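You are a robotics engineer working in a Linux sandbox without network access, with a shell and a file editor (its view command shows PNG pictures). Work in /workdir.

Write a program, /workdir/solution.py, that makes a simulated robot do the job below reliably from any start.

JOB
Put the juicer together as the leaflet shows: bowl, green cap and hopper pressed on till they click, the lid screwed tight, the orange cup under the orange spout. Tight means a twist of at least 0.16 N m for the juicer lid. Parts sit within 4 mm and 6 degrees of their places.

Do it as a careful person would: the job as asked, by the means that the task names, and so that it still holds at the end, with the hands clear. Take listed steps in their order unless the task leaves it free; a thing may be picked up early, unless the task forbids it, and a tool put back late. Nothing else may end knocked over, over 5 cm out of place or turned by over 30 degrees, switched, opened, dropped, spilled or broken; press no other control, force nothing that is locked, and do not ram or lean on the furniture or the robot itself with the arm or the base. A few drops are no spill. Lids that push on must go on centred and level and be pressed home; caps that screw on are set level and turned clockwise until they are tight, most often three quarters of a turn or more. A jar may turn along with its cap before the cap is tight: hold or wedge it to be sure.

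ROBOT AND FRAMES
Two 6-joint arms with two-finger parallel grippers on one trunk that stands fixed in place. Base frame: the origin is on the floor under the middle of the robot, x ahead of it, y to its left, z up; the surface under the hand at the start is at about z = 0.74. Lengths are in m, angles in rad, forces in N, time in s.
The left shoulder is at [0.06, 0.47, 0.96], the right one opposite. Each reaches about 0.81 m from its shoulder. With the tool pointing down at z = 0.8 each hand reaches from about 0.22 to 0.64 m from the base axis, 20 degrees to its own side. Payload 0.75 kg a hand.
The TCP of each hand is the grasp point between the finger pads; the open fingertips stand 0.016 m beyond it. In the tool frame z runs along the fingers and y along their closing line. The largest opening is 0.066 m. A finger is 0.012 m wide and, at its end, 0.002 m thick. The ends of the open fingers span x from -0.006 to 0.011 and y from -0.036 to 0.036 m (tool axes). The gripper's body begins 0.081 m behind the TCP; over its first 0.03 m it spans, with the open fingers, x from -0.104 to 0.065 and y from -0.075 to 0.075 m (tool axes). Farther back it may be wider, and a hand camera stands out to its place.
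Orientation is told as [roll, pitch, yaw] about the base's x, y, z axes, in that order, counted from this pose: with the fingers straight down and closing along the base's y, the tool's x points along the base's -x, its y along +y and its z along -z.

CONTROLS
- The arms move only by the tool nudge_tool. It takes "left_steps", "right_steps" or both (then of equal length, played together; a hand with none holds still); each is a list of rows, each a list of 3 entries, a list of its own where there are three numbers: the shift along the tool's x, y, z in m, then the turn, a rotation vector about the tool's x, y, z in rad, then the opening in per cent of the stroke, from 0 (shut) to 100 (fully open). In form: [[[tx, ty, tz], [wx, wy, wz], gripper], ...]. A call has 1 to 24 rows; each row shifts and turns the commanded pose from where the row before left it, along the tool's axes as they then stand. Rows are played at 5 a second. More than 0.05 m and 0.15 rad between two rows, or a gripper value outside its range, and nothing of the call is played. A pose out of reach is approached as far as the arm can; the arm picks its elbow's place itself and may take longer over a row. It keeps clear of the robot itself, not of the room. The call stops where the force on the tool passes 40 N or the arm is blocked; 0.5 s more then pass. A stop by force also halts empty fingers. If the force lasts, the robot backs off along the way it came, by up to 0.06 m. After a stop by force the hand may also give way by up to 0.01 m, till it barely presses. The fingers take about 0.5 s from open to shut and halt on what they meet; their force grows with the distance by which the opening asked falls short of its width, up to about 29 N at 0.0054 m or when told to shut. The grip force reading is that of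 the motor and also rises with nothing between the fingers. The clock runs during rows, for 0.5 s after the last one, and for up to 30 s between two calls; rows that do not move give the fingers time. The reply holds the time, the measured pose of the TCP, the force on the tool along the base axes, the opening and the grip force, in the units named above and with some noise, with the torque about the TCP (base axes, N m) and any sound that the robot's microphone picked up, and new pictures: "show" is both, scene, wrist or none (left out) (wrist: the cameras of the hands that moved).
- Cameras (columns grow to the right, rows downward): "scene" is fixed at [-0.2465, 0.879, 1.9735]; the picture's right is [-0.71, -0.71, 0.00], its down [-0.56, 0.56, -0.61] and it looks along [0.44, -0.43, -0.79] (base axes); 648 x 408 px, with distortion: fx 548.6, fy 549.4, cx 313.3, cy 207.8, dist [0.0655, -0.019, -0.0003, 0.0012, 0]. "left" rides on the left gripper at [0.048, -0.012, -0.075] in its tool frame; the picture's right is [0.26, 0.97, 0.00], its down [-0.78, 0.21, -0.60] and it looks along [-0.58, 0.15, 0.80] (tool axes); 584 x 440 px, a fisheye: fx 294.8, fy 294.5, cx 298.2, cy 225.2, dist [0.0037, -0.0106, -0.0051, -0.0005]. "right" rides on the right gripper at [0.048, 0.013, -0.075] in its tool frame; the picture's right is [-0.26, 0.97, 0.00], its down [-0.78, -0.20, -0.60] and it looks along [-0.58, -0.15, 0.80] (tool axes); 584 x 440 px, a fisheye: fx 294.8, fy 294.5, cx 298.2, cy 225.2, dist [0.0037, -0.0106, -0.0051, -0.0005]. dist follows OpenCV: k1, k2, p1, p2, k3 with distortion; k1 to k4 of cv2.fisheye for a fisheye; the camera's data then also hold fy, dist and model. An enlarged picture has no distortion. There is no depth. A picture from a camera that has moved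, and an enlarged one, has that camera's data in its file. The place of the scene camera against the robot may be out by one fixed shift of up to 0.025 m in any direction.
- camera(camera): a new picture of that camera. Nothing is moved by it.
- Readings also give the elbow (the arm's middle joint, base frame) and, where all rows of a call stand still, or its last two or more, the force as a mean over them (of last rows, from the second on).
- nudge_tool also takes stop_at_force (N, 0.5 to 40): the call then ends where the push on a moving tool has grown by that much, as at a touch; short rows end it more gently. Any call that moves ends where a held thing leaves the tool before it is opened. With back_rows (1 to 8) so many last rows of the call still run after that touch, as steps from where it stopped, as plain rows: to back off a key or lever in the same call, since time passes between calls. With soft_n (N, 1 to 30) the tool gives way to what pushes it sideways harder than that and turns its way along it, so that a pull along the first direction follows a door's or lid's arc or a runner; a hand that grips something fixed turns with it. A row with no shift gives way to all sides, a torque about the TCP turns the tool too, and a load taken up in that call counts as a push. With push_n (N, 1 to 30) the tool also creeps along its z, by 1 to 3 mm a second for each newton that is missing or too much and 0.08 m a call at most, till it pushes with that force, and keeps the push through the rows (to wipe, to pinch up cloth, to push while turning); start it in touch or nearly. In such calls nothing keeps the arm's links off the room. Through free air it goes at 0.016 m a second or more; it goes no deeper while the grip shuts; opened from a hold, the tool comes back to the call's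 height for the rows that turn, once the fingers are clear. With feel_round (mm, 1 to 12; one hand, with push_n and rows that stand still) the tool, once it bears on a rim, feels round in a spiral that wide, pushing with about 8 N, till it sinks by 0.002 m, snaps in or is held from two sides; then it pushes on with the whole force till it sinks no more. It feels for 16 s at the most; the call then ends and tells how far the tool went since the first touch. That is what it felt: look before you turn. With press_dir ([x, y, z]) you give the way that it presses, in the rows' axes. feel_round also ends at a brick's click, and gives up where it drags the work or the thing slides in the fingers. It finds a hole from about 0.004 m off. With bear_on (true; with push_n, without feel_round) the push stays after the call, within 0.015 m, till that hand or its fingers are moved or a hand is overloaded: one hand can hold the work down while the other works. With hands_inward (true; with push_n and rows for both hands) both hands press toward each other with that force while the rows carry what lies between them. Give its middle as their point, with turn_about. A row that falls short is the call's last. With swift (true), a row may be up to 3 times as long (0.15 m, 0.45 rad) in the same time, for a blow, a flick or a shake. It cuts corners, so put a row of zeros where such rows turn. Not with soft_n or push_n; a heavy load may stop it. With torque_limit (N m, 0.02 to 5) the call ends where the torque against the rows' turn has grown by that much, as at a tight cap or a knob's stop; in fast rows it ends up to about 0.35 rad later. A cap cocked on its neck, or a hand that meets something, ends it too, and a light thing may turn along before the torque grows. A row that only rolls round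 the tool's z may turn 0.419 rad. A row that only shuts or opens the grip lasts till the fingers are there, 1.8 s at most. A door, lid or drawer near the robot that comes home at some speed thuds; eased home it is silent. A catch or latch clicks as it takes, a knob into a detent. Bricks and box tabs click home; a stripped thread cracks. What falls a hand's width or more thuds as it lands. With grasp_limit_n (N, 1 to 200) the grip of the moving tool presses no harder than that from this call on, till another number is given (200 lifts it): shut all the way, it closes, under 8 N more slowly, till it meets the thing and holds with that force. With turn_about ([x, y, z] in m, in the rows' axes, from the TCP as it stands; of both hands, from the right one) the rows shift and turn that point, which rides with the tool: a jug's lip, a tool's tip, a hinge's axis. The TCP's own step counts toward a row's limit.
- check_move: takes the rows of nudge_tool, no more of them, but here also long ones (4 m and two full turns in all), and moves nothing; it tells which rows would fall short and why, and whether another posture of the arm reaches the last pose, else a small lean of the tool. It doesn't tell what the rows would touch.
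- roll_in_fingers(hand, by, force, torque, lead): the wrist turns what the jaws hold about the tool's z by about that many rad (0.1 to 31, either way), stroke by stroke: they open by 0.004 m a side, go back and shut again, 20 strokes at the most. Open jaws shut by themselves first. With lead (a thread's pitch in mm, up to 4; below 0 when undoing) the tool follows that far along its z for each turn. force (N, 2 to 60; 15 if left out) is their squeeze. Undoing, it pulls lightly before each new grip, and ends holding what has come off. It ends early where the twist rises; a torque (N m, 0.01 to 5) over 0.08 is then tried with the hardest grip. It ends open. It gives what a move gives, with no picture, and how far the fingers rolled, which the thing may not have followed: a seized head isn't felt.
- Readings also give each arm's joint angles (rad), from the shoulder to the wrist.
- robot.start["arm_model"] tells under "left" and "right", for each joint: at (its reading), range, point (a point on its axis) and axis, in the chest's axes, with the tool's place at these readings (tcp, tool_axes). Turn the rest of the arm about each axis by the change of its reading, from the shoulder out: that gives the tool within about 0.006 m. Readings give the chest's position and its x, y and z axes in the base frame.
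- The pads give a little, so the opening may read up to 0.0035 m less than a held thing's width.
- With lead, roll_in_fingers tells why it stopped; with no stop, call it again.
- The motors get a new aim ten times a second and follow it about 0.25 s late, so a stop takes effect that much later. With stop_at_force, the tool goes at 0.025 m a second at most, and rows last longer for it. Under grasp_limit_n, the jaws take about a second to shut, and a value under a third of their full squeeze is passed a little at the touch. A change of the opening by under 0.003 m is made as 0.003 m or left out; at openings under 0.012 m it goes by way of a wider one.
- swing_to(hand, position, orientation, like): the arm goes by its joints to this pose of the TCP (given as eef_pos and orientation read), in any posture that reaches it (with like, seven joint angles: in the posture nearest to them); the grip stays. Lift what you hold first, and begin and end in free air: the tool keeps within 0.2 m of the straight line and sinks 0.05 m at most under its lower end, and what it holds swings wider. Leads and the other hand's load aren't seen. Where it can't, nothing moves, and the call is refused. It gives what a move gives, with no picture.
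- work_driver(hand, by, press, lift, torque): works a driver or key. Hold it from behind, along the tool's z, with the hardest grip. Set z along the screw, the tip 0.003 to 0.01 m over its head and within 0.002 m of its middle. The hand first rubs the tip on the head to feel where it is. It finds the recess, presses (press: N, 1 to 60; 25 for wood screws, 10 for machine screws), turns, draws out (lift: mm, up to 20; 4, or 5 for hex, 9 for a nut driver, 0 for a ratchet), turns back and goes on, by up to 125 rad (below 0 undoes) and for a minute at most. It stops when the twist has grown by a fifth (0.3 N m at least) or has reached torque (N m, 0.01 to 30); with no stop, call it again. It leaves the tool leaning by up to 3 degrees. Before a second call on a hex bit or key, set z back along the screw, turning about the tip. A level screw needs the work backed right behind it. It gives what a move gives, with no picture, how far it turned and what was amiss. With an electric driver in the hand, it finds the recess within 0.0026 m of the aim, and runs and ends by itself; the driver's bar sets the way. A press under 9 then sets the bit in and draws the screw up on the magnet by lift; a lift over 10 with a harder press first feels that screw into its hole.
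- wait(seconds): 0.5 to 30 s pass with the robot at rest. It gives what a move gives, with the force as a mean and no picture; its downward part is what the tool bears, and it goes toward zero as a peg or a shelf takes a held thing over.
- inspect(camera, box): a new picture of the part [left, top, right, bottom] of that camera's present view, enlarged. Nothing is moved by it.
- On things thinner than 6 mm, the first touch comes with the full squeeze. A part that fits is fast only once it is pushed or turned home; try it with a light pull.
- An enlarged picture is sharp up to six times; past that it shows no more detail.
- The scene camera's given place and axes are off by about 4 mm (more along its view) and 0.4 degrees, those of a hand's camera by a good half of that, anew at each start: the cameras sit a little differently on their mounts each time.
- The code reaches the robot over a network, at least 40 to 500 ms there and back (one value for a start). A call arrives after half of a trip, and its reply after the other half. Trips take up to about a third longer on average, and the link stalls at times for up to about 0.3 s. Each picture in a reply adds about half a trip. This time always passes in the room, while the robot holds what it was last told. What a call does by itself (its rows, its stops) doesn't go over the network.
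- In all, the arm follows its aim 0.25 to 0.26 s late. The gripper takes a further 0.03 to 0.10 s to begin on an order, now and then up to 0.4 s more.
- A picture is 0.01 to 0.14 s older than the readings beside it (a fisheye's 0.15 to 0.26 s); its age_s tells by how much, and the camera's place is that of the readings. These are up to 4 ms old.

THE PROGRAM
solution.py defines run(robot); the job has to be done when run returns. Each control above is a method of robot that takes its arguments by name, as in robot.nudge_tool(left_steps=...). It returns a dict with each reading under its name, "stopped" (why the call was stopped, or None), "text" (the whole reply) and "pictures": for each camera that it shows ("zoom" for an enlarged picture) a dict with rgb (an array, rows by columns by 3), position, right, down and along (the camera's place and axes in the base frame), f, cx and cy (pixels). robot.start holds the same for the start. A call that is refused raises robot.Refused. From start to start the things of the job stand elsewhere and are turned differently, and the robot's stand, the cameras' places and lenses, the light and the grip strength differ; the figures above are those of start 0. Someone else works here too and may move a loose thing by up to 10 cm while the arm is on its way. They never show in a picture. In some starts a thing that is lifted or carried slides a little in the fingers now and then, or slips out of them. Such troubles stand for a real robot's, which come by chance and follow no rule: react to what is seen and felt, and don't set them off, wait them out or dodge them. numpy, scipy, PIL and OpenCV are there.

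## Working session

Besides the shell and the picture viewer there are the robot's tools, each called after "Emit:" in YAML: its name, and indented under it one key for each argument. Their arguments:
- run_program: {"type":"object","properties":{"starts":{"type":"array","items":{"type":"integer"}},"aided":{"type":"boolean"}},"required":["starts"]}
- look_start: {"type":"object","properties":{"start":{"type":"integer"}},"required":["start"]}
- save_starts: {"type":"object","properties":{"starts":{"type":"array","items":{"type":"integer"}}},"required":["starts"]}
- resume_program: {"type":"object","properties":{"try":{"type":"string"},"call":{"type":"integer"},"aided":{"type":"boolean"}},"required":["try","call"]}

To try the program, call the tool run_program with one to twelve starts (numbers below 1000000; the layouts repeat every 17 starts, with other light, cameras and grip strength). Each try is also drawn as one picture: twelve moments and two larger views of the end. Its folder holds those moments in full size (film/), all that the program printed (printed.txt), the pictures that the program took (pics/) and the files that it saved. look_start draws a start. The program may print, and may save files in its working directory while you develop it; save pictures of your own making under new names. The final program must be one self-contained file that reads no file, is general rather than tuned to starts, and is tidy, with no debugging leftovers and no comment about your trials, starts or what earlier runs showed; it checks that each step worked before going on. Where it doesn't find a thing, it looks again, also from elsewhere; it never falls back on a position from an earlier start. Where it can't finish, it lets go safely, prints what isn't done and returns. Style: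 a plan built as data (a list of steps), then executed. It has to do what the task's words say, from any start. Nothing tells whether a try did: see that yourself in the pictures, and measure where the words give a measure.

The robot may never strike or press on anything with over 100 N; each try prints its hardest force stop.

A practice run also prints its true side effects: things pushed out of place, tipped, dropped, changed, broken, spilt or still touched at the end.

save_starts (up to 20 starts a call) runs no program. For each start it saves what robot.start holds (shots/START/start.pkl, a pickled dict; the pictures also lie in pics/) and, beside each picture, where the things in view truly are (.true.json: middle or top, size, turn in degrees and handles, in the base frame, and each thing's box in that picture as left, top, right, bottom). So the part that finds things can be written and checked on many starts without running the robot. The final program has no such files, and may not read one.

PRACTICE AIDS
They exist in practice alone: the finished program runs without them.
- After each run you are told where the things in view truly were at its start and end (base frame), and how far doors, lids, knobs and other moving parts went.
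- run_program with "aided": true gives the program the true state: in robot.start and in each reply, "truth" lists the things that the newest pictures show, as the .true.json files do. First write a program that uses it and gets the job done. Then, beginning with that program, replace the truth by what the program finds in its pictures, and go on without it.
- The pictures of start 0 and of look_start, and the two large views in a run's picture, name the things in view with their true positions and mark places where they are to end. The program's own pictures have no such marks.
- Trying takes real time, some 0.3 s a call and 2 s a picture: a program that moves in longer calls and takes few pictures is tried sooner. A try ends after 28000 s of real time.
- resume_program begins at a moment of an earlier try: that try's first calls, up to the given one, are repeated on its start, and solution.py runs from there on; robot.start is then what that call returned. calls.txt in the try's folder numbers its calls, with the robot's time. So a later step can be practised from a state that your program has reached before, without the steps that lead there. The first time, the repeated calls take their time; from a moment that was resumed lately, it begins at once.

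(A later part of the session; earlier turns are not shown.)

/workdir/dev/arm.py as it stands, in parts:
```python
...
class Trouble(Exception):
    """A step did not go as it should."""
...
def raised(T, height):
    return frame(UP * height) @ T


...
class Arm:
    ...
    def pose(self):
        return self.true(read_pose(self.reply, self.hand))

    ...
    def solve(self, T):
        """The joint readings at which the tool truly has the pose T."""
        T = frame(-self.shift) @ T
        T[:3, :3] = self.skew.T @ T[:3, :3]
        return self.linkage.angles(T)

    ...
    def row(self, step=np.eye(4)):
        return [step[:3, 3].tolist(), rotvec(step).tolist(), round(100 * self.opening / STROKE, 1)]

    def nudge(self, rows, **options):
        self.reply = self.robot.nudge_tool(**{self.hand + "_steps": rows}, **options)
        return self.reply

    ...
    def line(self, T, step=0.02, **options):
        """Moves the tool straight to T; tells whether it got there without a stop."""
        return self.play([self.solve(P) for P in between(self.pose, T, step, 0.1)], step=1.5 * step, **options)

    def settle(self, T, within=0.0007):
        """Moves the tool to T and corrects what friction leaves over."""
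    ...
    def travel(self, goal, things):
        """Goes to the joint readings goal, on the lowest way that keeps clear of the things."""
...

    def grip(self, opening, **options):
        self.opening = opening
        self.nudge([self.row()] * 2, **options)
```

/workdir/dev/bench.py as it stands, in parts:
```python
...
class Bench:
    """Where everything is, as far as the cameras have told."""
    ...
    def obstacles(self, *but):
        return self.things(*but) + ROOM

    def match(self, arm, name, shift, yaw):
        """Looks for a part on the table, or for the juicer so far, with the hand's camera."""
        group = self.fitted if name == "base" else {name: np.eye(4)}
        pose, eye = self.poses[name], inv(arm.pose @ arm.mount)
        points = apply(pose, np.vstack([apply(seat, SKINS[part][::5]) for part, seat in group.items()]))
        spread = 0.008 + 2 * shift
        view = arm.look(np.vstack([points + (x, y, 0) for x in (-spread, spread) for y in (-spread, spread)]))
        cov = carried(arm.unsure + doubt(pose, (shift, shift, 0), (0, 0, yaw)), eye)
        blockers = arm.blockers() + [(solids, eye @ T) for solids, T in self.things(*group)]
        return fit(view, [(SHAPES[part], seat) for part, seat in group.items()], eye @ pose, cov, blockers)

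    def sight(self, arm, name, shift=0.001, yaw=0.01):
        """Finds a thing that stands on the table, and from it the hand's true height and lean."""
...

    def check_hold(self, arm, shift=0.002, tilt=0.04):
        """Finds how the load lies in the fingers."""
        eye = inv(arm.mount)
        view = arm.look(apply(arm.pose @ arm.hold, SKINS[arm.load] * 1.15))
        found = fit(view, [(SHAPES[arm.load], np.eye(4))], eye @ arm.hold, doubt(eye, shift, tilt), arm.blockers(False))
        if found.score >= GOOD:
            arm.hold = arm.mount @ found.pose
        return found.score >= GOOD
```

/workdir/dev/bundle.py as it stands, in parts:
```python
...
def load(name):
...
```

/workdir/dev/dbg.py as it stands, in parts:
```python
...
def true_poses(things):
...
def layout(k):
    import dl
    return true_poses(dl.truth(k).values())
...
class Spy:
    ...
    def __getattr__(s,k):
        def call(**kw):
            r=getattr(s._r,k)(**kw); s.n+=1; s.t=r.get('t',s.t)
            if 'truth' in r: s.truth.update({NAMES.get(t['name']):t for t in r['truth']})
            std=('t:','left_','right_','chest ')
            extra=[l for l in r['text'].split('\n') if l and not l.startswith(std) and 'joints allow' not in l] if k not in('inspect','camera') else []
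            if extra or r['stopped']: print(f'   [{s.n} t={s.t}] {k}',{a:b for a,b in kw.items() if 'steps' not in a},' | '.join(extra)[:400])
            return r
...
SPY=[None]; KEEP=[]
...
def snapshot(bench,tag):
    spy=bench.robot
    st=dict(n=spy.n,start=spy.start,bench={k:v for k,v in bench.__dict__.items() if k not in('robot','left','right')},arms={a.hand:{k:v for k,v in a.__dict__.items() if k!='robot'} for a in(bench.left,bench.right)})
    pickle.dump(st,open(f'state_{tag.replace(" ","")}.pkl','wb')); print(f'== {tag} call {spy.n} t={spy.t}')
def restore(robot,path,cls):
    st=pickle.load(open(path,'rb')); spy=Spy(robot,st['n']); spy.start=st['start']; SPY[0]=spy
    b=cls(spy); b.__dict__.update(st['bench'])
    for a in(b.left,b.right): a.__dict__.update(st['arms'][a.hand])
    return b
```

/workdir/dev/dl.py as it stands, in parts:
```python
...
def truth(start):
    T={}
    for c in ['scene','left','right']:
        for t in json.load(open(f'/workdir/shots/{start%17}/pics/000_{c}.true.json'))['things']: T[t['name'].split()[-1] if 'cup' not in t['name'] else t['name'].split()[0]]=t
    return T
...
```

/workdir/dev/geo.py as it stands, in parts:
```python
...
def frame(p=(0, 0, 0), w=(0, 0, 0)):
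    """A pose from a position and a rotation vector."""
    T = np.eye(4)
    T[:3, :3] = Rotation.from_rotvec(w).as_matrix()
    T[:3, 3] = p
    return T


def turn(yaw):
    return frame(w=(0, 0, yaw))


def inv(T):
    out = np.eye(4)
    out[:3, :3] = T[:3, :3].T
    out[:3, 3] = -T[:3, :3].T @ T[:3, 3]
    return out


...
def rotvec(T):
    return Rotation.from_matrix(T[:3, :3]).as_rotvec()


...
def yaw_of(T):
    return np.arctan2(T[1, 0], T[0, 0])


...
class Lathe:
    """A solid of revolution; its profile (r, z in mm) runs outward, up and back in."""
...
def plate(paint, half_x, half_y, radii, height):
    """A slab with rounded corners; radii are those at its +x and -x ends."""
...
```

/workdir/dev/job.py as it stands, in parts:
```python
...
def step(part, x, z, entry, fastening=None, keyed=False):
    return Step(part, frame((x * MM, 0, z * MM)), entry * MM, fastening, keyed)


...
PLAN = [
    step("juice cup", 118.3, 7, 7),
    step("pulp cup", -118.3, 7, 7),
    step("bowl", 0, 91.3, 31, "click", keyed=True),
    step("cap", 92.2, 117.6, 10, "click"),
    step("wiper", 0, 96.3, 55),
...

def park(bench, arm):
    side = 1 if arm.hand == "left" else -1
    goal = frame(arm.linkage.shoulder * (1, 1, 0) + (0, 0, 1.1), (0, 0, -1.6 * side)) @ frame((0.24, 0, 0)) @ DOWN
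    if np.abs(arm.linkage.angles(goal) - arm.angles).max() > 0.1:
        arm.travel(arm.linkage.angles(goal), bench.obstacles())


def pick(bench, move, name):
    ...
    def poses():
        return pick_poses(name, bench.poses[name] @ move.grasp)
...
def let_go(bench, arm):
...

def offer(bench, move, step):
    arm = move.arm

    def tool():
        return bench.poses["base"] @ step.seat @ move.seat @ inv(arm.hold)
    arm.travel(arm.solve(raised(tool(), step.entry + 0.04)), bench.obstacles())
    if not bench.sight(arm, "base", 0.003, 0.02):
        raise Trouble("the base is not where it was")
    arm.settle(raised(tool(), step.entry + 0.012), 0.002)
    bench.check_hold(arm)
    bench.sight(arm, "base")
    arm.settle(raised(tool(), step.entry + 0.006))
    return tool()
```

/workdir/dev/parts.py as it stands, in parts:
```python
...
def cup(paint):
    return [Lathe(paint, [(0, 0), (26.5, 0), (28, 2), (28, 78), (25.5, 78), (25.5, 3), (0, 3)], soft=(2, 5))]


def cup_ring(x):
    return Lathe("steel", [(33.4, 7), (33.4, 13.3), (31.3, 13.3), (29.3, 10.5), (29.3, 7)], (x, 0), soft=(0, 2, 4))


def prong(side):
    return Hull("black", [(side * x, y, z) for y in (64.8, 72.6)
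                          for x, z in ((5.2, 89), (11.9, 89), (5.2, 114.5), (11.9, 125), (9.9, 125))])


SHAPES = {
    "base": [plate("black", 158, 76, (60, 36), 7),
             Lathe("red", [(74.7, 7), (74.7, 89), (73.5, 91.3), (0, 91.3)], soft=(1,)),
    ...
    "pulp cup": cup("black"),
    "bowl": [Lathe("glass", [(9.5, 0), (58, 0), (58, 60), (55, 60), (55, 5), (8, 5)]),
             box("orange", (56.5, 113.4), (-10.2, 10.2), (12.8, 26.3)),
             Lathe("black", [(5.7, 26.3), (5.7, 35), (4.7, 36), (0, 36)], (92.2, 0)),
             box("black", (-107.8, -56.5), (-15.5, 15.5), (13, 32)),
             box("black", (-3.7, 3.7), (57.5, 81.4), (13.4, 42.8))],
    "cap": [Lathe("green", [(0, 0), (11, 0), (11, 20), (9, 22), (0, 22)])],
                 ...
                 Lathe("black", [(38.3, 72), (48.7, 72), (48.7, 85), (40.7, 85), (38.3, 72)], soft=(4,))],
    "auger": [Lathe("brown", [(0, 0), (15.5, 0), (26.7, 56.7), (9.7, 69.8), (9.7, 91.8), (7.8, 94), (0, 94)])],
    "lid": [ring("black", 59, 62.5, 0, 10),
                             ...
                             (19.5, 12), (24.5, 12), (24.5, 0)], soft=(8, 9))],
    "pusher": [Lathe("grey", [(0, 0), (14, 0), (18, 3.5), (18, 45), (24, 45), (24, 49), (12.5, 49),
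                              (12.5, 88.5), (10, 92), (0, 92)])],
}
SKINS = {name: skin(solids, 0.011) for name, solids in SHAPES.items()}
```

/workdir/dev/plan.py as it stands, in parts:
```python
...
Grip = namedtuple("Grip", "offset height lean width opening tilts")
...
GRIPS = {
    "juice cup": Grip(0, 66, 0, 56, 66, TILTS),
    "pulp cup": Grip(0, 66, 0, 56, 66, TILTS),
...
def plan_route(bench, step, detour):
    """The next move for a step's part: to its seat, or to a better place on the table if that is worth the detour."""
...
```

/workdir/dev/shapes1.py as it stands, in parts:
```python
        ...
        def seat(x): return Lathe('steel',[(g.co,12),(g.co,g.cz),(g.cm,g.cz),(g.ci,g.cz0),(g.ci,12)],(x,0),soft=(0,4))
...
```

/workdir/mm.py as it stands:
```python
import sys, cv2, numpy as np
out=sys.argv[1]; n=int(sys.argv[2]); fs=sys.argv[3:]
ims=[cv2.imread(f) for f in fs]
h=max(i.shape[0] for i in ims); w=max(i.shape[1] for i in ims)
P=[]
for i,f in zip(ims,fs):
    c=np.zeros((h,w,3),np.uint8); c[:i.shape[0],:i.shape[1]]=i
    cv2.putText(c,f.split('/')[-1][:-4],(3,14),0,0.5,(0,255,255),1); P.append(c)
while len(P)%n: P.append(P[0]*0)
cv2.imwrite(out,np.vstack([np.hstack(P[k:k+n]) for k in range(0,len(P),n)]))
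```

View /workdir/v/a.png

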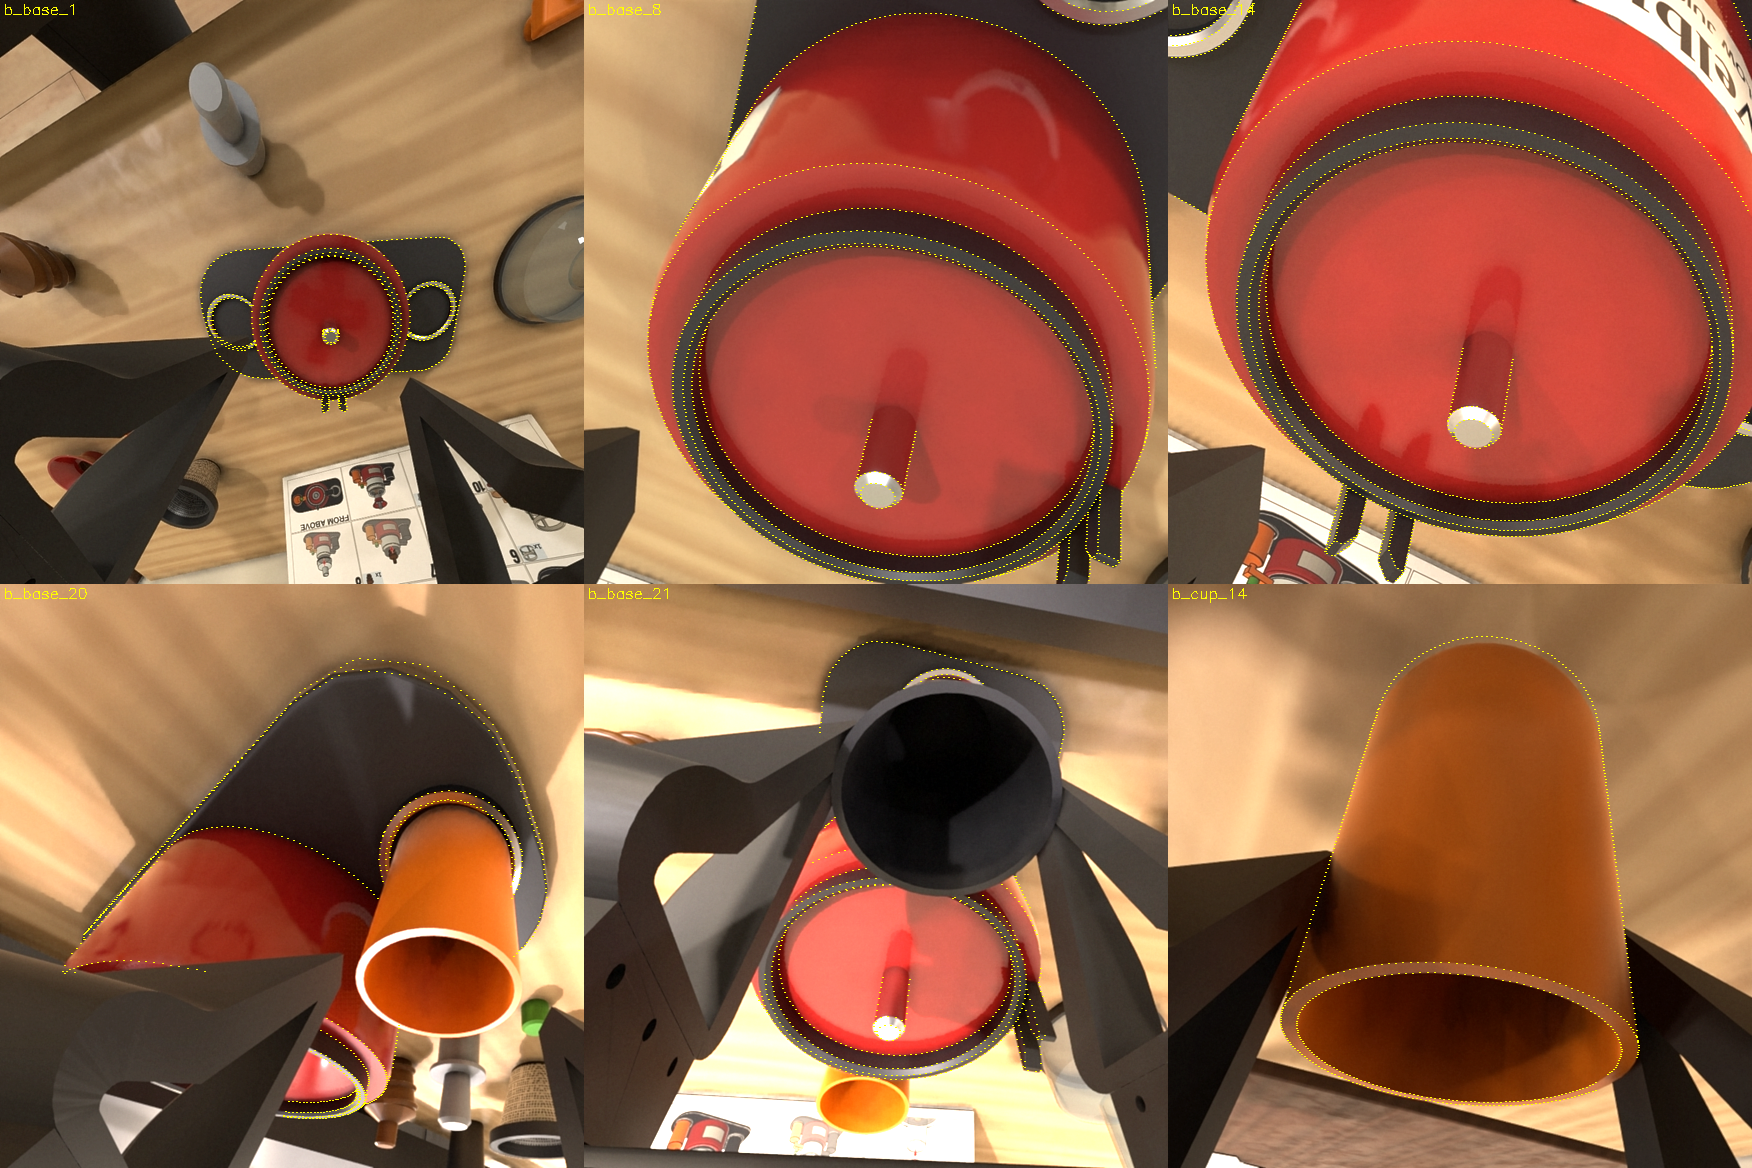

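```bash
cd /workdir/dev; export OMP_NUM_THREADS=1; (for a in "cap r" "pusher rf" "auger x" "hopper ro,rs,zh"; do python3 bundle.py $a | tail -3; done > /tmp/c.txt &  for a in "strainer ro" "wiper bo" "lid bo" "bowl ox"; do python3 bundle.py $a | tail -3; done; wait; cat /tmp/c.txt)
```

```text
strainer {'r0': 24.6, 'z0': 5.6, 'r1': 38.3, 'z1': 72.1, 'ri': 40.7, 'ro0': 48.8, 'ro': 48.7}
0.824 [0.8, 0.84, 0.82, 0.83]
{}
wiper {'bi': 44.4, 'bo': 53.6, 'bz': 6.7, 'ti': 44.4, 'to': 50.2, 'tz': 55.8}
0.787 [0.77, 0.85, 0.77, 0.79, 0.8, 0.74]
{}
lid {'bi': 59.1, 'bo': 62.5, 'b0': 0.2, 'bz': 9.8, 'w0': 49.7, 'wo': 56.0, 'wz': 42.8, 'z3': 55.9, 't0': 23.0, 'to': 23.0, 'ti': 20.0}
0.592 [0.62, 0.57, 0.61, 0.56, 0.63, 0.63, 0.57, 0.59, 0.57, 0.58]
{}
bowl {'rh': 8.0, 'rh2': 9.3, 'r0': 56.9, 'ro': 57.9, 'ri': 54.8, 'ri0': 54.8, 'zf': 5.5, 'oi': 56.5, 'ox': 113.4, 'oy': 10.2, 'o0': 13.4, 'o1': 26.7, 'nr': 5.5, 'nt': 5.7, 'nz0': 35.4, 'nz': 35.4, 'nx': 91.9, 'bi': 56.0, 'bx': 107.4, 'by': 15.5, 'b0': 14.3, 'b1': 32.3, 'fx': 3.7, 'fi': 57.3, 'fy': 81.1, 'f0': 13.9, 'f1': 43.4}
0.667 [0.69, 0.69, 0.66, 0.67, 0.67, 0.7, 0.7, 0.64, 0.65, 0.68, 0.67, 0.65, 0.59]
{'nz0': 0.11, 'nz': 0.1}
cap {'r0': 10.9, 'r': 11, 'zb': 19.9, 'rt': 9.0}
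0.792 [0.82, 0.85, 0.6, 0.88, 0.72, 0.88]
{}
pusher {'r0': 14.6, 'r1': 18.0, 'r2': 17.9, 'z0': 2.7, 'z1': 44.9, 'rf': 24, 'z2': 48.9, 'rk0': 11.0, 'rk': 13.0, 'z3': 87.9, 'rt': 10.0}
0.837 [0.85, 0.89, 0.79, 0.82]
{'r0': 31.62, 'z0': 0.17}
auger {'r0': 15.7, 'r1': 26.6, 'z1': 58.2, 'rk0': 9.7, 'rk': 9.8, 'z2': 70.1, 'z3': 91.9, 'rt': 7.8}
0.775 [0.81, 0.75, 0.8, 0.77, 0.75]
{}
hopper {'rs': 24.5, 'rc0': 27.5, 'rc': 27.9, 'zc': 13.4, 'ro': 47, 'ri': 44.0, 'rf': 26.1, 'zf': 14.8, 'rh': 19.4, 'zh': 12}
0.911 [0.9, 0.89, 0.91, 0.95, 0.89, 0.93]
{'rc': 0.28, 'zc': 0.3}
```

```bash
cd /workdir/dev; python3 - <<'E'
s=open('parts.py').read()
s=s.replace('[(0, 0), (26.5, 0), (28, 2), (28, 78), (25.5, 78), (25.5, 3), (0, 3)], soft=(2, 5))','[(0, 0), (26.5, 0), (30, 78), (27.4, 78), (24, 3), (0, 3)], soft=(4,))')
s=s.replace('[(33.4, 7), (33.4, 13.3), (31.3, 13.3), (29.3, 10.5), (29.3, 7)], (x, 0), soft=(0, 2, 4))','[(33.2, 11.5), (33.2, 18), (30.3, 18), (28.8, 15.5), (28.8, 11.5)], (x, 0), soft=(0, 4))')
s=s.replace('((5.2, 89), (11.9, 89), (5.2, 114.5), (11.9, 125), (9.9, 125))','((5.2, 93), (11.9, 93), (5.2, 119), (11.9, 124.6), (8.9, 124.6))')
a=s.index('    "base": ['); b=s.index('    "juice cup"')
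s=s[:a]+'''    "base": [plate("black", 157.6, 75.8, (59, 36.5), 11.5),
             Lathe("red", [(74.1, 11.5), (75.8, 86), (74, 95.2), (0, 95.2)], soft=(1,)),
             Lathe("black", [(64, 95.2), (64, 105), (61, 105), (59, 102.7), (59, 95.2)]),
             Lathe("steel", [(6.8, 95.2), (6.8, 122.8), (4.9, 125.3), (0, 125.3)], soft=(0,)),
             cup_ring(118.1), cup_ring(-118.1), prong(1), prong(-1)],
'''+s[b:]
s=s.replace('[(9.5, 0), (58, 0), (58, 60), (55, 60), (55, 5), (8, 5)]','[(9.3, 0), (57, 0), (58, 60), (55, 60), (55, 5.3), (8, 5.3)]')
s=s.replace('(12.8, 26.3)','(13.2, 26.5)').replace('[(5.7, 26.3), (5.7, 35), (4.7, 36), (0, 36)], (92.2, 0)','[(5.6, 26.5), (5.6, 35.5), (0, 35.5)], (92, 0)')
s=s.replace('(-107.8, -56.5), (-15.5, 15.5), (13, 32)','(-107.5, -56.3), (-15.5, 15.5), (14, 32.2)').replace('(57.5, 81.4), (13.4, 42.8)','(57.4, 81.2), (13.7, 43.2)')
s=s.replace('(26.7, 56.7), (9.7, 69.8)','(26.6, 57.6), (9.7, 70)').replace('(12.5, 49),\n                              (12.5, 88.5)','(11, 49),\n                              (13, 88)')
open('parts.py','w').write(s)
s=open('job.py').read()
a=s.index('    step("juice cup"'); b=s.index(']\n\n\ndef park')
s=s[:a]+'''    step("juice cup", 118.1, 11.5, 7),
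    step("pulp cup", -118.1, 11.5, 7),
    step("bowl", 0, 95.2, 30, "click", keyed=True),
    step("cap", 92, 121.7, 9, "click"),
    step("wiper", 0, 100.5, 55),
    step("strainer", 0, 100.5, 25),
    step("auger", 0, 103.5, 22),
    step("lid", 0, 145.2, 10, "screw"),
    step("hopper", 0, 238.2, 12, "click"),
    step("pusher", 0, 208.2, 42),
'''+s[b:]
a=s.index('def offer(')
s=s[:a]+'''def offer(bench, move, step):
    """Brings the part to just over its seat, and tells the tool's pose with the part seated."""
    arm = move.arm

    def tool():
        return bench.poses["base"] @ step.seat @ move.seat @ inv(arm.hold)
    clear = max(bench.top() + 0.025 - step.seat[2, 3], step.entry + 0.035)
    arm.travel(arm.solve(raised(tool(), clear)), bench.obstacles())
    if not bench.sight(arm, "base", 0.003, 0.02):
        raise Trouble("the base is not where it was")
    bench.check_hold(arm)
    arm.settle(raised(tool(), max(clear - 0.02, step.entry + 0.015)), 0.002)
    arm.settle(raised(tool(), step.entry + 0.015), 0.002)
    bench.check_hold(arm)
    bench.sight(arm, "base")
    arm.settle(raised(tool(), step.entry + 0.012))
    arm.line(raised(tool(), step.entry + 0.004))
    return tool()
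'''
open('job.py','w').write(s)
s=open('bench.py').read()
s=s.replace('''    def match(''','''    def top(self):
        """The height of the juicer so far."""
        return max(seat[2, 3] + SKINS[name][:, 2].max() for name, seat in self.fitted.items())

    def match(''')
s=s.replace("def check_hold(self, arm, shift=0.002, tilt=0.04)","def check_hold(self, arm, shift=0.002, tilt=(0.04, 0.04, 0.08))")
open('bench.py','w').write(s)
s=open('arm.py').read()
s=s.replace('''    def grip(self''','''    def push(self, force, rows, **options):
        """Creeps straight down until the tool presses with that force."""
        self.nudge([self.row()] * rows, push_n=force, press_dir=(-self.pose[2, :3]).tolist(), **options)
        self.lead = self.heading * self.band

    def grip(self''')
open('arm.py','w').write(s)
s=open('plan.py').read()
s=s.replace('Grip(0, 66, 0, 56, 66','Grip(0, 71, 0, 57, 66')
open('plan.py','w').write(s)
E
cat > ../solution.py <<'E'
import sys; sys.path.insert(0,'/workdir/dev')
from job import *
import dbg
def state(arm,tool,tag):
    r=arm.reply; h=arm.hand; d=inv(tool)@arm.pose
    print('  ',tag,(arm.pose[:3,3]-tool[:3,3])*1000,np.degrees(rotvec(d)),'F',np.array(r[h+'_wrist_force']),'w',arm.width)
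def run(robot):
    spy=dbg.Spy(robot); dbg.SPY[0]=spy
    b=Bench(spy); b.poses=dbg.layout(3)
    b.area=ConvexHull([T[:2,3] for n,T in b.poses.items() if n!='leaflet']).equations
    park(b,b.right)
    for st in PLAN[:8]:
        dbg.snapshot(b,st.part)
        move,spot=plan_route(b,st,1.5); print(move.cost,move.arm.hand,spot)
        pick(b,move,st.part); arm=move.arm
        try: tool=offer(b,move,st)
        except Trouble as e:
            print(e); spy.camera(camera='scene'); b.poses['base']=dbg.true_poses([spy.truth['base']])['base']; tool=offer(b,move,st)
        state(arm,tool,'offered'); b.move=(move.grasp,move.seat); b.tool=tool
        dbg.snapshot(b,st.part+'_offered')
        arm.push(6,int(min(24,6+(st.entry+0.004)/0.003))); state(arm,tool,'down')
        if st.fastening=='click':
            arm.push(28,10); state(arm,tool,'pressed')
        if st.fastening=='screw': return
        let_go(b,arm); b.fitted[st.part]=st.seat
        b.sight(arm,'base')
        print('   truth',spy.truth.get(st.part))
E
```

```text
(no output)
```

Emit:
run_program:
  starts: [3]
  aided: true

```text
start 3: the program crashed; ended at 278 s after 208 calls; force stops 2, the hardest at 42 N; side effects: jc lid is still touched; picture: runs/010_start3/film.png
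truly, at the start (base frame, m): juicer base middle [0.346, 0.349, 0.802], turned -4.0 degrees; juice cup middle [0.363, -0.088, 0.779], turned 126.0 degrees; pulp cup middle [0.238, -0.048, 0.779], turned 116.0 degrees; wiper frame middle [0.433, 0.764, 0.775], turned 45.0 degrees; juicer strainer middle [0.409, 0.091, 0.782], turned 107.0 degrees; juicer auger middle [0.282, 0.175, 0.787], turned -178.0 degrees; food pusher middle [0.383, 0.203, 0.786], turned 29.0 degrees; juicer bowl middle [0.255, 0.634, 0.77], turned 94.0 degrees; drip stop cap middle [0.452, 0.201, 0.751], turned -76.0 degrees; juicer lid middle [0.496, 0.551, 0.792], turned 107.0 degrees; juicer hopper middle [0.567, -0.096, 0.758], turned -133.0 degrees
truly, at the end (base frame, m): juicer base middle [0.335, 0.299, 0.802], turned -5.0 degrees; juice cup middle [0.452, 0.288, 0.791], turned 62.0 degrees; pulp cup middle [0.217, 0.309, 0.791], turned 100.0 degrees; wiper frame middle [0.335, 0.3, 0.876], turned -22.0 degrees; juicer strainer middle [0.334, 0.298, 0.884], turned 125.0 degrees; juicer auger middle [0.335, 0.297, 0.892], turned 132.0 degrees; food pusher middle [0.382, 0.199, 0.786], turned 29.0 degrees; juicer bowl middle [0.339, 0.311, 0.866], turned -4.0 degrees; drip stop cap middle [0.427, 0.292, 0.877], turned 159.0 degrees; juicer lid middle [0.335, 0.296, 1.014], turned 72.0 degrees; juicer hopper middle [0.567, -0.096, 0.758], turned -133.0 degrees; juicer leaflet middle [0.721, 0.245, 0.873], turned -88.0 degrees
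 ]
   truth {'name': 'juicer auger', 'centre': [0.335, 0.297, 0.892], 'size': [0.059, 0.058, 0.094], 'yaw': 132.0, 'tilt': 0, 'foot_top_z': [0.845, 0.939]}
== lid call 190 t=253.5
0.0006584771860383566 left None
   [191 t=257.7] nudge_tool {} stops so far: 2, the hardest at 42 N
   [192] fit lid 0.52 n=1223 d=[-5.3 -7.1 -2.7] [-0.9  1.8  0. ]
   [193 t=259.3] nudge_tool {} stops so far: 2, the hardest at 42 N
   [194 t=260.3] nudge_tool {} stops so far: 2, the hardest at 42 N
   [195] fit lid 0.51 n=1592 d=[ 0.7 -0.2  0.4] [-0.1 -0.   0. ]
   [196 t=261.8] nudge_tool {} stops so far: 2, the hardest at 42 N
   [197 t=262.8] nudge_tool {} stops so far: 2, the hardest at 42 N
   [198 t=263.8] nudge_tool {} stops so far: 2, the hardest at 42 N
   [199 t=264.9] nudge_tool {} stops so far: 2, the hardest at 42 N
   [200 t=268.2] nudge_tool {'stop_at_force': 14} stops so far: 2, the hardest at 42 N
   at grasp [-0.8  0.7  1.2]
   [201 t=269.5] nudge_tool {} stops so far: 2, the hardest at 42 N
   width 0.0437 32.6
   [202 t=271.5] nudge_tool {} stops so far: 2, the hardest at 42 N
   [203] fit lid 0.53 n=1195 d=[ 1.9 -0.6  0.2] [-0.2 -0.1  0.1]
   width 0.0437
   [204 t=275.7] nudge_tool {} stops so far: 2, the hardest at 42 N
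   [205] fit base 0.30 n=2060 d=[-11.    4.8   1.8] [ 0.9  1.8 -1.1]
the base is not where it was
   [207 t=277.7] nudge_tool {} stops so far: 2, the hardest at 42 N
   [208] fit base 0.30 n=1959 d=[-10.9   5.1   2.8] [ 1.2  1.7 -0.8]
Traceback (most recent call last):
  File "solution.py", line 16, in run
    try: tool=offer(b,move,st)
              ~~~~~^^^^^^^^^^^
  File "/workdir/dev/job.py", line 88, in offer
    raise Trouble("the base is not where it was")
arm.Trouble: the base is not where it was

During handling of the above exception, another exception occurred:

Traceback (most recent call last):
  File "solution.py", line 18, in run
    print(e); spy.camera(camera='scene'); b.poses['base']=dbg.true_poses([spy.truth['base']])['base']; tool=offer(b,move,st)
                                                                                                            ~~~~~^^^^^^^^^^^
  File "/workdir/dev/job.py", line 88, in offer
    raise Trouble("the base is not where it was")
arm.Trouble: the base is not where it was
```

```bash
cd /workdir/runs/010_start3; sed -i "s/and 'joints allow' not in l\]/and 'joints allow' not in l and 'stops so far' not in l]/" ../../dev/dbg.py; sed -e "s/stops so far: [0-9]*, the hardest at [0-9]* N//" printed.txt | grep -v '} *$\|^ *$' | sed -e "s/'press_dir': \[[^]]*\]//" | cut -c1-330 | head -150; grep truth printed.txt | cut -c1-200
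```

```text
== juice cup call 1 t=3.4
1.167576827779297 left None
   [3] fit juice cup 0.75 n=406 d=[ 4.   4.7 -0.2] [ 5.4 -0.8  0.3]
   [6] fit juice cup 0.70 n=623 d=[-1.3 -0.4  1.3] [-0.1 -0.2  0. ]
   at grasp [2.8 0.9 0.6]
   width 0.0559 33.1
   [14] fit juice cup 0.73 n=571 d=[-2.5 -3.3  1. ] [ 0.1 -0.6  1.6]
   width 0.0559
   [16] fit base 0.80 n=821 d=[13.  -8.7 -4.3] [ 0.2 -2.7  3.8]
   [17] fit juice cup 0.51 n=590 d=[-1.3  0.5 -0.3] [0.3 0.5 0. ]
   [20] fit juice cup 0.51 n=598 d=[ 0.3 -0.4  0.1] [-0.2 -0.1 -0.1]
   [21] fit base 0.71 n=564 d=[ 1.7 -3.  -1.1] [ 0.1 -0.3  1.2]
   offered [ 0.6  0.2 10.4] [-0.1 -0.  -0.2] F [1.  0.3 1.6] w 0.0559
== juice cup_offered call 23 t=31.4
   down [ 1.  -0.2  0.1] [-0.4  0.  -0.5] F [1.6 0.5 8.2] w 0.0559
   [27] fit base 0.66 n=1040 d=[-0.1  0.5 -0. ] [-0.2  0.1 -0.2]
== pulp cup call 27 t=36.6
0.34604306618731073 left None
   [29] fit pulp cup 0.93 n=225 d=[11.2  2.8  1.7] [ 0.8 -0.8 -0.1]
   [32] fit pulp cup 0.91 n=377 d=[-0.6  0.1  1. ] [ 0.  -0.4  0. ]
   at grasp [-0.4  0.2 -2.1]
   width 0.0556 33.1
   [40] fit pulp cup 0.85 n=487 d=[ 2.1  0.5 -0.1] [ 0.6 -0.6  0.1]
   width 0.0556
   [42] fit base 0.65 n=657 d=[-2.  -3.5 -3.1] [-1.  -0.8  0. ]
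   [43] fit pulp cup 0.80 n=487 d=[0.  0.2 0. ] [ 0.1 -0.  -0. ]
   [46] fit pulp cup 0.81 n=488 d=[0.1 0.  0.2] [-0. -0.  0.]
   [47] fit base 0.72 n=764 d=[1.6 5.5 1.2] [ 0.8 -0.6  1.4]
   offered [-0.6 -0.6 11.9] [-0.2 -0.1  0.2] F [ 0.3 -0.1  2.3] w 0.0556
== pulp cup_offered call 49 t=66.7
   down [-0.9 -0.5  1.1] [-0.  -0.3  0.2] F [0.8 2.6 6.8] w 0.0556
   [53] fit base 0.70 n=1015 d=[-0.6 -0.8 -1. ] [0.  0.2 0.4]
== bowl call 53 t=72.2
0.015007032681511276 left None
   [55] fit bowl 0.63 n=852 d=[-2.1 -8.8 -4.5] [-2.4  1.5 -0.8]
   [57] fit bowl 0.63 n=996 d=[1.6 0.7 0.6] [ 0.  -0.1  0.4]
   at grasp [-2.3 -0.7 -0.7]
   width 0.0016 33.3
   [65] fit bowl 0.55 n=692 d=[-4.5  8.4  1.2] [ 0.7 -0.6 10.1]
   width 0.0016
   [67] fit base 0.19 n=687 d=[-17.2 -50.6  -4.1] [-3.3  1.3 -3.3]
the base is not where it was
   [70] fit base 0.54 n=891 d=[-12.7   3.8  -1. ] [ 0.1  3.6 -1.8]
   [71] fit bowl 0.48 n=678 d=[-0.3  0.1 -0.3] [ 0.2  0.4 -0.2]
   [74] fit bowl 0.50 n=675 d=[ 0.  -0.3  0.2] [-0.1 -0.   0.2]
   [75] fit base 0.56 n=799 d=[0.4 0.5 0.7] [0.2 0.  0.4]
   offered [-1.  -0.2 34.4] [-0.1  0.  -0.3] F [-0.4 -0.9  0. ] w 0.0016
== bowl_offered call 77 t=100.4
   down [-0.  -0.5  1. ] [-0.4 -0.3 -0.3] F [ 1.7  2.4 12.1] w 0.0016
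   [79 t=105.9] nudge_tool {'push_n': 28, }  | stopped in row 5 (left hand): the force on the tool passed its limit at 42 N (the readings are from after the stop); the commanded pose is now the measured one
   pressed [ 0.9 -1.1  0.3] [-0.6 -1.1 -0.7] F [0.3 1.2 8.2] w 0.0016
   [82] fit base 0.51 n=1844 d=[ 0.5 -0.2  0.6] [-0.3 -0.1  0.2]
== cap call 82 t=109.0
1.5746987438132019 left None
   [84] fit cap 0.89 n=271 d=[ 0.1  2.9 -0. ] [ 0.5 -0.1  0. ]
   [88] fit cap 0.83 n=325 d=[-0.2  0.8  0.1] [ 0.1  0.3 -0. ]
   at grasp [0.2 1.7 3.3]
   width 0.0178 32.5
   [93] fit cap 0.35 n=221 d=[-1.6  0.3  1.8] [-0.8  0.1 -0. ]
   width 0.0178
   [95] fit base 0.54 n=1785 d=[-0.3 -3.5 -0.7] [-1.1  0.  -0.4]
   [96] fit cap 0.33 n=218 d=[-1.7  0.3  1.8] [-1.   0.6  0. ]
   [100] fit cap 0.49 n=249 d=[ 1.2  1.3 -1.4] [-1.6 -0.9  0.4]
   [101] fit base 0.52 n=1713 d=[ 0.7 -0.2 -0.6] [ 0.  -0.1  0.3]
   offered [-1.1 -0.6 13.8] [0.  0.2 0.3] F [1.5 0.3 2.2] w 0.0205
== cap_offered call 104 t=139.4
   down [ 0.3 -1.2  1.3] [ 0.3 -0.5  0.2] F [1.1 0.4 6.9] w 0.0205
   pressed [ 10.9  -3.1 -22.2] [ 1.1 -3.7  0.5] F [ 8.8  2.3 24.9] w 0.0205
   [107 t=145.5] nudge_tool {}  | stopped in row 2 (left hand): the force on the tool passed its limit at 40 N (the readings are from after the stop); the commanded pose is now the measured one
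   [109] fit base 0.48 n=1834 d=[-0.3 -0.2  0.2] [-0.1  0.2 -0. ]
== wiper call 109 t=147.3
1.0750534728431391 left None
   [111] fit wiper 0.76 n=583 d=[ 6.9 -9.4  1.1] [-2.7 -3.1 -0. ]
   [113] fit wiper 0.80 n=728 d=[ 0.4  0.7 -0.5] [-0.1 -0.1  0. ]
   at grasp [ 0.3 -0.6 -0.2]
   width 0.0046 33.0
   [120] fit wiper 0.73 n=760 d=[-7.  -0.8  1.7] [-1.6  0.3 -6.4]
   width 0.0043
   [122] fit base 0.51 n=1721 d=[-19.1  -4.3   2.9] [-0.7  3.7 -0.5]
   [123] fit wiper 0.77 n=775 d=[ 0.1 -0.1 -0. ] [-0.1 -0.   0.1]
   [126] fit wiper 0.75 n=775 d=[ 0.  0. -0.] [-0. -0.  0.]
   [127] fit base 0.61 n=1240 d=[1.  0.4 0.5] [ 0.3 -0.2  0.2]
   offered [-0.7 -1.  57.6] [ 0.   0.3 -0.3] F [-0.4  0.4  1.4] w 0.0043
== wiper_offered call 132 t=177.2
   down [-1.1 -1.4 10.2] [-0.1  0.1 -0.5] F [1.5 0.7 3.8] w 0.0043
   [136] fit base 0.51 n=2183 d=[-1.2 -0.2  1.3] [ 0.1  0.4 -0.1]
== strainer call 136 t=185.5
0.642271887220576 left None
   [138] fit strainer 0.68 n=389 d=[ 4.9 -2.6 -0.4] [-0.  -0.4 -0. ]
   [140] fit strainer 0.69 n=447 d=[-0.8 -0.6  1.2] [0.4 0.  0. ]
   at grasp [-1.4 -0.   0.6]
   width 0.0084 32.8
   [148] fit strainer 0.74 n=403 d=[ 7.5 -1.8 -3.3] [-4.   0.1 -8.9]
   width 0.0081
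   [150] fit base 0.60 n=928 d=[ 2.8 -1.8 -0.5] [-0.2 -0.7 -0.5]
   [151] fit strainer 0.73 n=419 d=[-0.  -0.3  0.1] [-0.3  0.1 -0.1]
   [154] fit strainer 0.74 n=418 d=[ 0. -0. -0.] [-0. -0. -0.]
   [155] fit base 0.58 n=832 d=[ 1.8  0.7 -0.1] [ 0.1 -0.2  0.7]
   offered [-0.7  1.  28.6] [-0.  -0.2 -0.2] F [ 0.9 -0.2  2. ] w 0.0081
== strainer_offered call 158 t=211.8
   down [ 0.7 -0.6 -0.2] [-0.1 -0.9 -0. ] F [ 2.6  2.8 14.2] w 0.0078
   [162] fit base 0.49 n=1673 d=[-0.1 -0.4  1.4] [ 0.1 -0.  -0.3]
== auger call 162 t=218.5
0.06989448830506514 left None
   [164] fit auger 0.69 n=273 d=[ 3.8 -8.4  1.4] [-1.1 -0.6 -0. ]
   [166] fit auger 0.66 n=447 d=[-0.9 -0.8 -0.5] [-0.2  0.3  0. ]
   at grasp [ 1.4 -0.7  1.7]
   width 0.0192 33.2
   [174] fit auger 0.64 n=583 d=[-1.3 -0.5  0.1] [-0.1  0.4 -0.1]
   width 0.0192
   [176] fit base 0.49 n=1446 d=[-0.3 -3.3 -1.6] [-0.6 -0.3  0. ]
   [177] fit auger 0.67 n=583 d=[ 0.4  0.4 -0. ] [ 0.3 -0.2 -0. ]
   [180] fit auger 0.64 n=584 d=[-0.1 -0.1  0.3] [-0.1  0.1  0. ]
   [181] fit base 0.51 n=1364 d=[ 1.3  1.3 -0.5] [ 0.  -0.2  0.8]
   offered [-0.  -0.5 25.8] [ 0.3  0.  -0.1] F [ 0.1 -0.6  0.9] w 0.0192
== auger_offered call 186 t=247.0
   down [ 1.6 -0.1  3.2] [-0.  -0.2 -0.2] F [-2.   3.4 11.3] w 0.0192
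   [190] fit base 0.48 n=1723 d=[ 0.2 -0.5  0.2] [-0.1  0.   0. ]
== lid call 190 t=253.5
0.0006584771860383566 left None
   [192] fit lid 0.52 n=1223 d=[-5.3 -7.1 -2.7] [-0.9  1.8  0. ]
   [195] fit lid 0.51 n=1592 d=[ 0.7 -0.2  0.4] [-0.1 -0.   0. ]
   at grasp [-0.8  0.7  1.2]
   width 0.0437 32.6
   [203] fit lid 0.53 n=1195 d=[ 1.9 -0.6  0.2] [-0.2 -0.1  0.1]
   width 0.0437
   [205] fit base 0.30 n=2060 d=[-11.    4.8   1.8] [ 0.9  1.8 -1.1]
the base is not where it was
   [208] fit base 0.30 n=1959 d=[-10.9   5.1   2.8] [ 1.2  1.7 -0.8]
Traceback (most recent call last):
  File "solution.py", line 16, in run
    try: tool=offer(b,move,st)
              ~~~~~^^^^^^^^^^^
  File "/workdir/dev/job.py", line 88, in offer
    raise Trouble("the base is not where it was")
arm.Trouble: the base is not where it was
During handling of the above exception, another exception occurred:
Traceback (most recent call last):
  File "solution.py", line 18, in run
    print(e); spy.camera(camera='scene'); b.poses['base']=dbg.true_poses([spy.truth['base']])['base']; tool=offer(b,move,st)
                                                                                                            ~~~~~^^^^^^^^^^^
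  File "/workdir/dev/job.py", line 88, in offer
    raise Trouble("the base is not where it was")
arm.Trouble: the base is not where it was
   truth {'name': 'juice cup', 'centre': [0.465, 0.34, 0.791], 'size': [0.06, 0.06, 0.078], 'yaw': 59.0, 'tilt': 0, 'foot_top_z': [0.752, 0.83]}
   truth {'name': 'pulp cup', 'centre': [0.229, 0.355, 0.791], 'size': [0.06, 0.06, 0.078], 'yaw': 100.0, 'tilt': 0, 'foot_top_z': [0.752, 0.83]}
   truth {'name': 'juicer bowl', 'centre': [0.339, 0.311, 0.866], 'size': [0.222, 0.14, 0.06], 'yaw': -5.0, 'tilt': 0, 'foot_top_z': [0.836, 0.896]}
   truth {'name': 'drip stop cap', 'centre': [0.428, 0.293, 0.879], 'size': [0.022, 0.022, 0.022], 'yaw': 37.0, 'tilt': 20, 'foot_top_z': [0.863, 0.894]}
   truth {'name': 'wiper frame', 'centre': [0.334, 0.298, 0.876], 'size': [0.107, 0.107, 0.07], 'yaw': -21.0, 'tilt': 0, 'foot_top_z': [0.841, 0.911]}
   truth {'name': 'juicer strainer', 'centre': [0.334, 0.298, 0.884], 'size': [0.098, 0.098, 0.085], 'yaw': 125.0, 'tilt': 0, 'foot_top_z': [0.841, 0.926]}
   truth {'name': 'juicer auger', 'centre': [0.335, 0.297, 0.892], 'size': [0.059, 0.058, 0.094], 'yaw': 132.0, 'tilt': 0, 'foot_top_z': [0.845, 0.939]}
    print(e); spy.camera(camera='scene'); b.poses['base']=dbg.true_poses([spy.truth['base']])['base']; tool=offer(b,move,st)
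```

```bash
cd /workdir/runs/010_start3; python3 ../../mm.py ../../v/a.png 3 o/088*.jpg o/093*.jpg o/100*.jpg o/109*.jpg o/190*.jpg o/205*.jpg; python3 - <<'E'
import pickle,sys
sys.path.insert(0,'/workdir/dev')
s=pickle.load(open('state_cap.pkl','rb')); print(s['arms']['left']['reply']['text'])
E
grep -i "click\|sound\|heard\|thud" printed.txt calls.txt | head
```

```text
t: 109.0
left_eef_pos: [0.2889, 0.2656, 0.9279]
left_orientation: [-0.061, -0.044, -0.949]
left_wrist_force: [-0.2, -0.3, -3.7]
left_wrist_torque: [-0.12, -0.13, 0.02]
left_gripper_width: 0.0216
left_finger_force: 0.0
left_joint angles: [0.684, -0.082, 0.0, 2.128, 0.08, 1.073, -0.305]
left_elbow: [0.0873, 0.4479, 1.2641]
right_eef_pos: [0.0505, -0.2355, 1.1024]
right_orientation: [-0.012, -0.017, 1.606]
right_wrist_force: [0.3, 1.1, 0.3]
right_wrist_torque: [-0.03, 0.02, -0.02]
right_gripper_width: 0.0659
right_finger_force: 0.0
right_joint angles: [1.621, -0.412, 0.0, 1.838, -0.012, 1.7, 0.014]
right_elbow: [0.063, -0.535, 1.2589]
left joints allow a turn about the tool's z of: [2.618, -3.316]
chest position: [0.0001, -0.0001, 0.9601]
chest axes: [[1.0, 0.0, 0.0], [0.0, 1.0, 0.0], [0.0, 0.0, 1.0]]
stops so far: 1, the hardest at 42 N
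```

View /workdir/v/a.png

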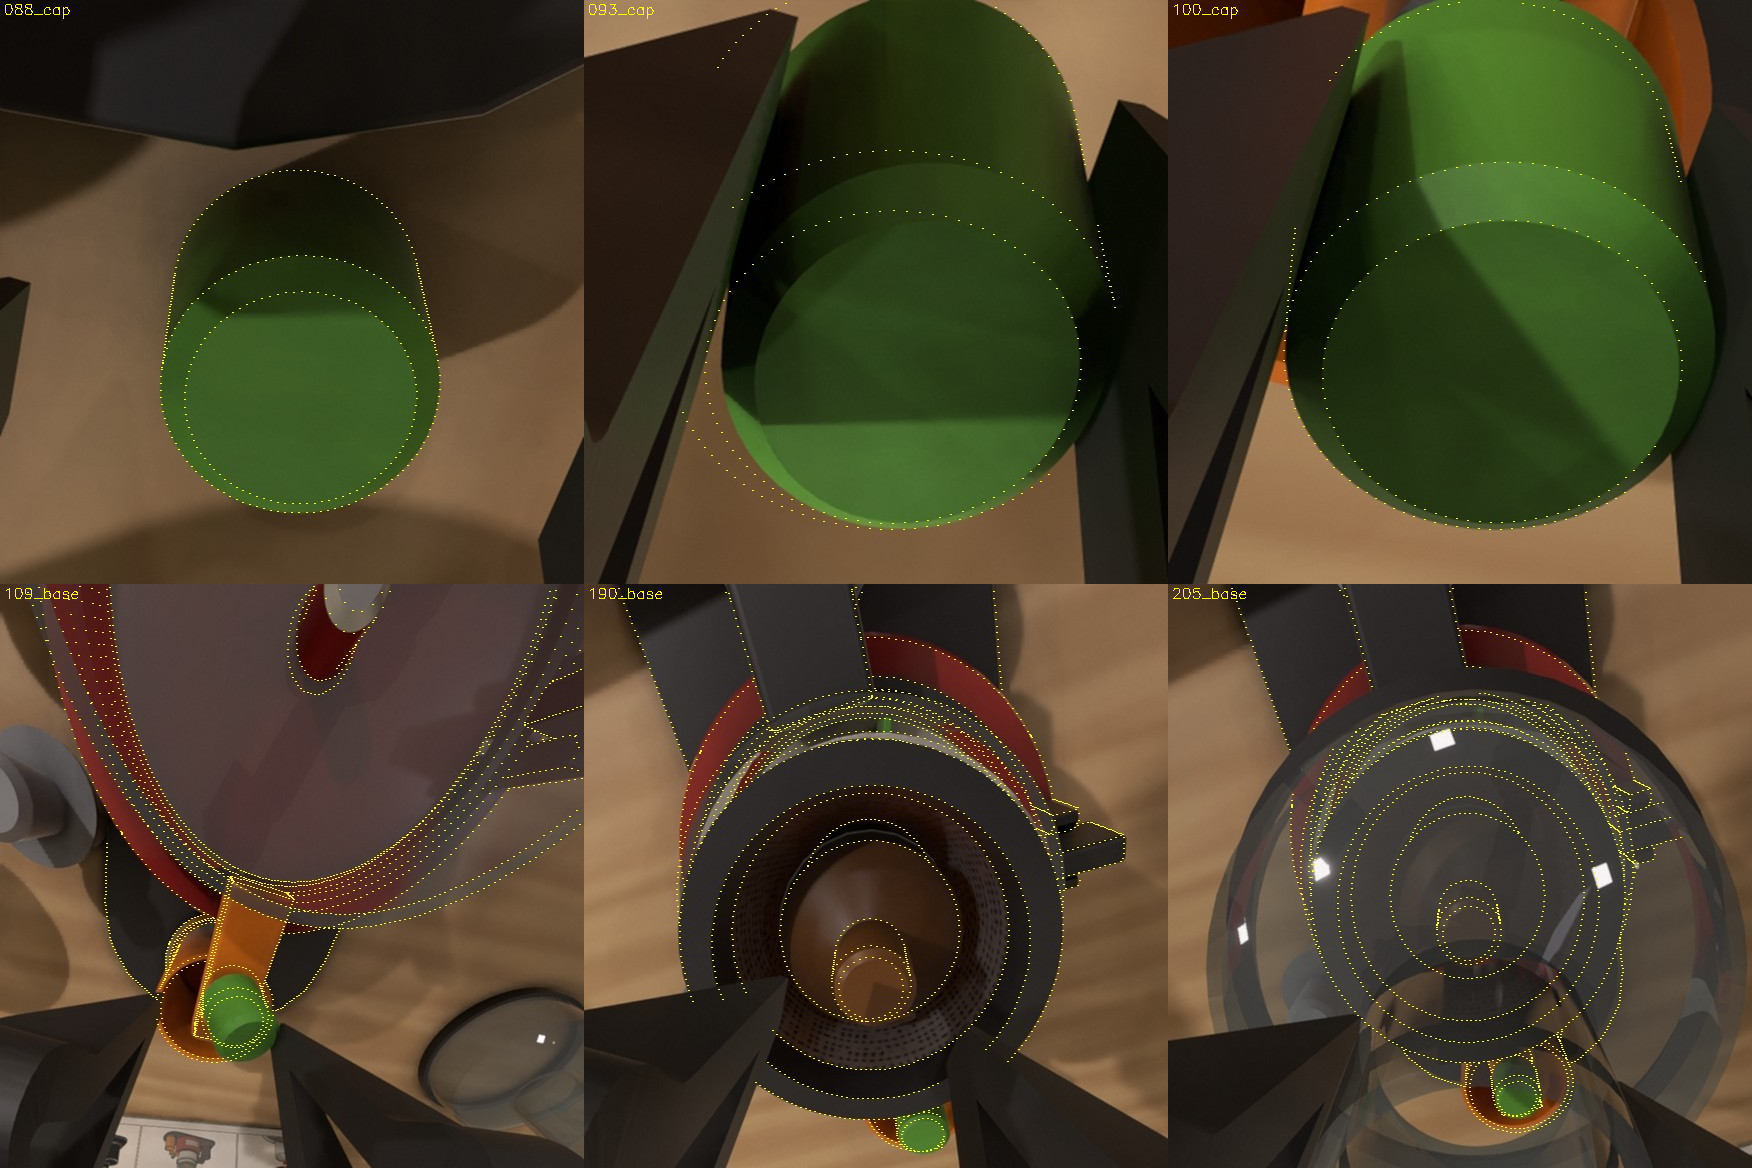

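```bash
cd /workdir; cat >> dev/dbg.py <<'E'
def state(arm,tool,tag):
    r=arm.reply; h=arm.hand; d=inv(tool)@arm.pose
    print('  ',tag,(arm.pose[:3,3]-tool[:3,3])*1000,np.degrees(rotvec(d)),'F',np.array(r[h+'_wrist_force']),'w',arm.width)
E
cat > solution.py <<'E'
import sys; sys.path.insert(0,'/workdir/dev')
from job import *
import dbg
from dbg import state
def run(robot):
    b=dbg.restore(robot,'/workdir/runs/010_start3/state_bowl_offered.pkl',Bench); arm=b.left; tool=b.tool; spy=b.robot; st=PLAN[2]
    def tr(n='bowl'):
        spy.camera(camera='left'); print('   truth',spy.truth[n]['foot_top_z'],spy.truth[n]['centre'],spy.truth[n]['tilt'])
    arm.push(6,17); state(arm,tool,'down'); tr(); print(list(arm.reply))
    for f in (12,18,24):
        arm.push(f,6); state(arm,tool,f'pressed {f}'); tr()
    let_go(b,arm); b.fitted['bowl']=st.seat; tr()
    B=b.poses['base']@st.seat
    T=B@move_yaw(B,arm)
    arm.opening=0.03
    arm.settle(raised(T,0.09),0.002); b.sight(arm,'base'); arm.settle(raised(T,0.03))
    arm.push(5,10); state(arm,T,'touch'); tr()
    for f in (12,18,24,30):
        arm.push(f,6); state(arm,T,f'pressed {f}'); tr(); print(list(arm.reply))
    arm.line(raised(T,0.09)); tr()
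def move_yaw(B,arm):
    return turn(yaw_of(inv(B)@arm.pose@DOWN))@frame((0,0,0.0053+0.016))@DOWN
E
```

```text
(no output)
```

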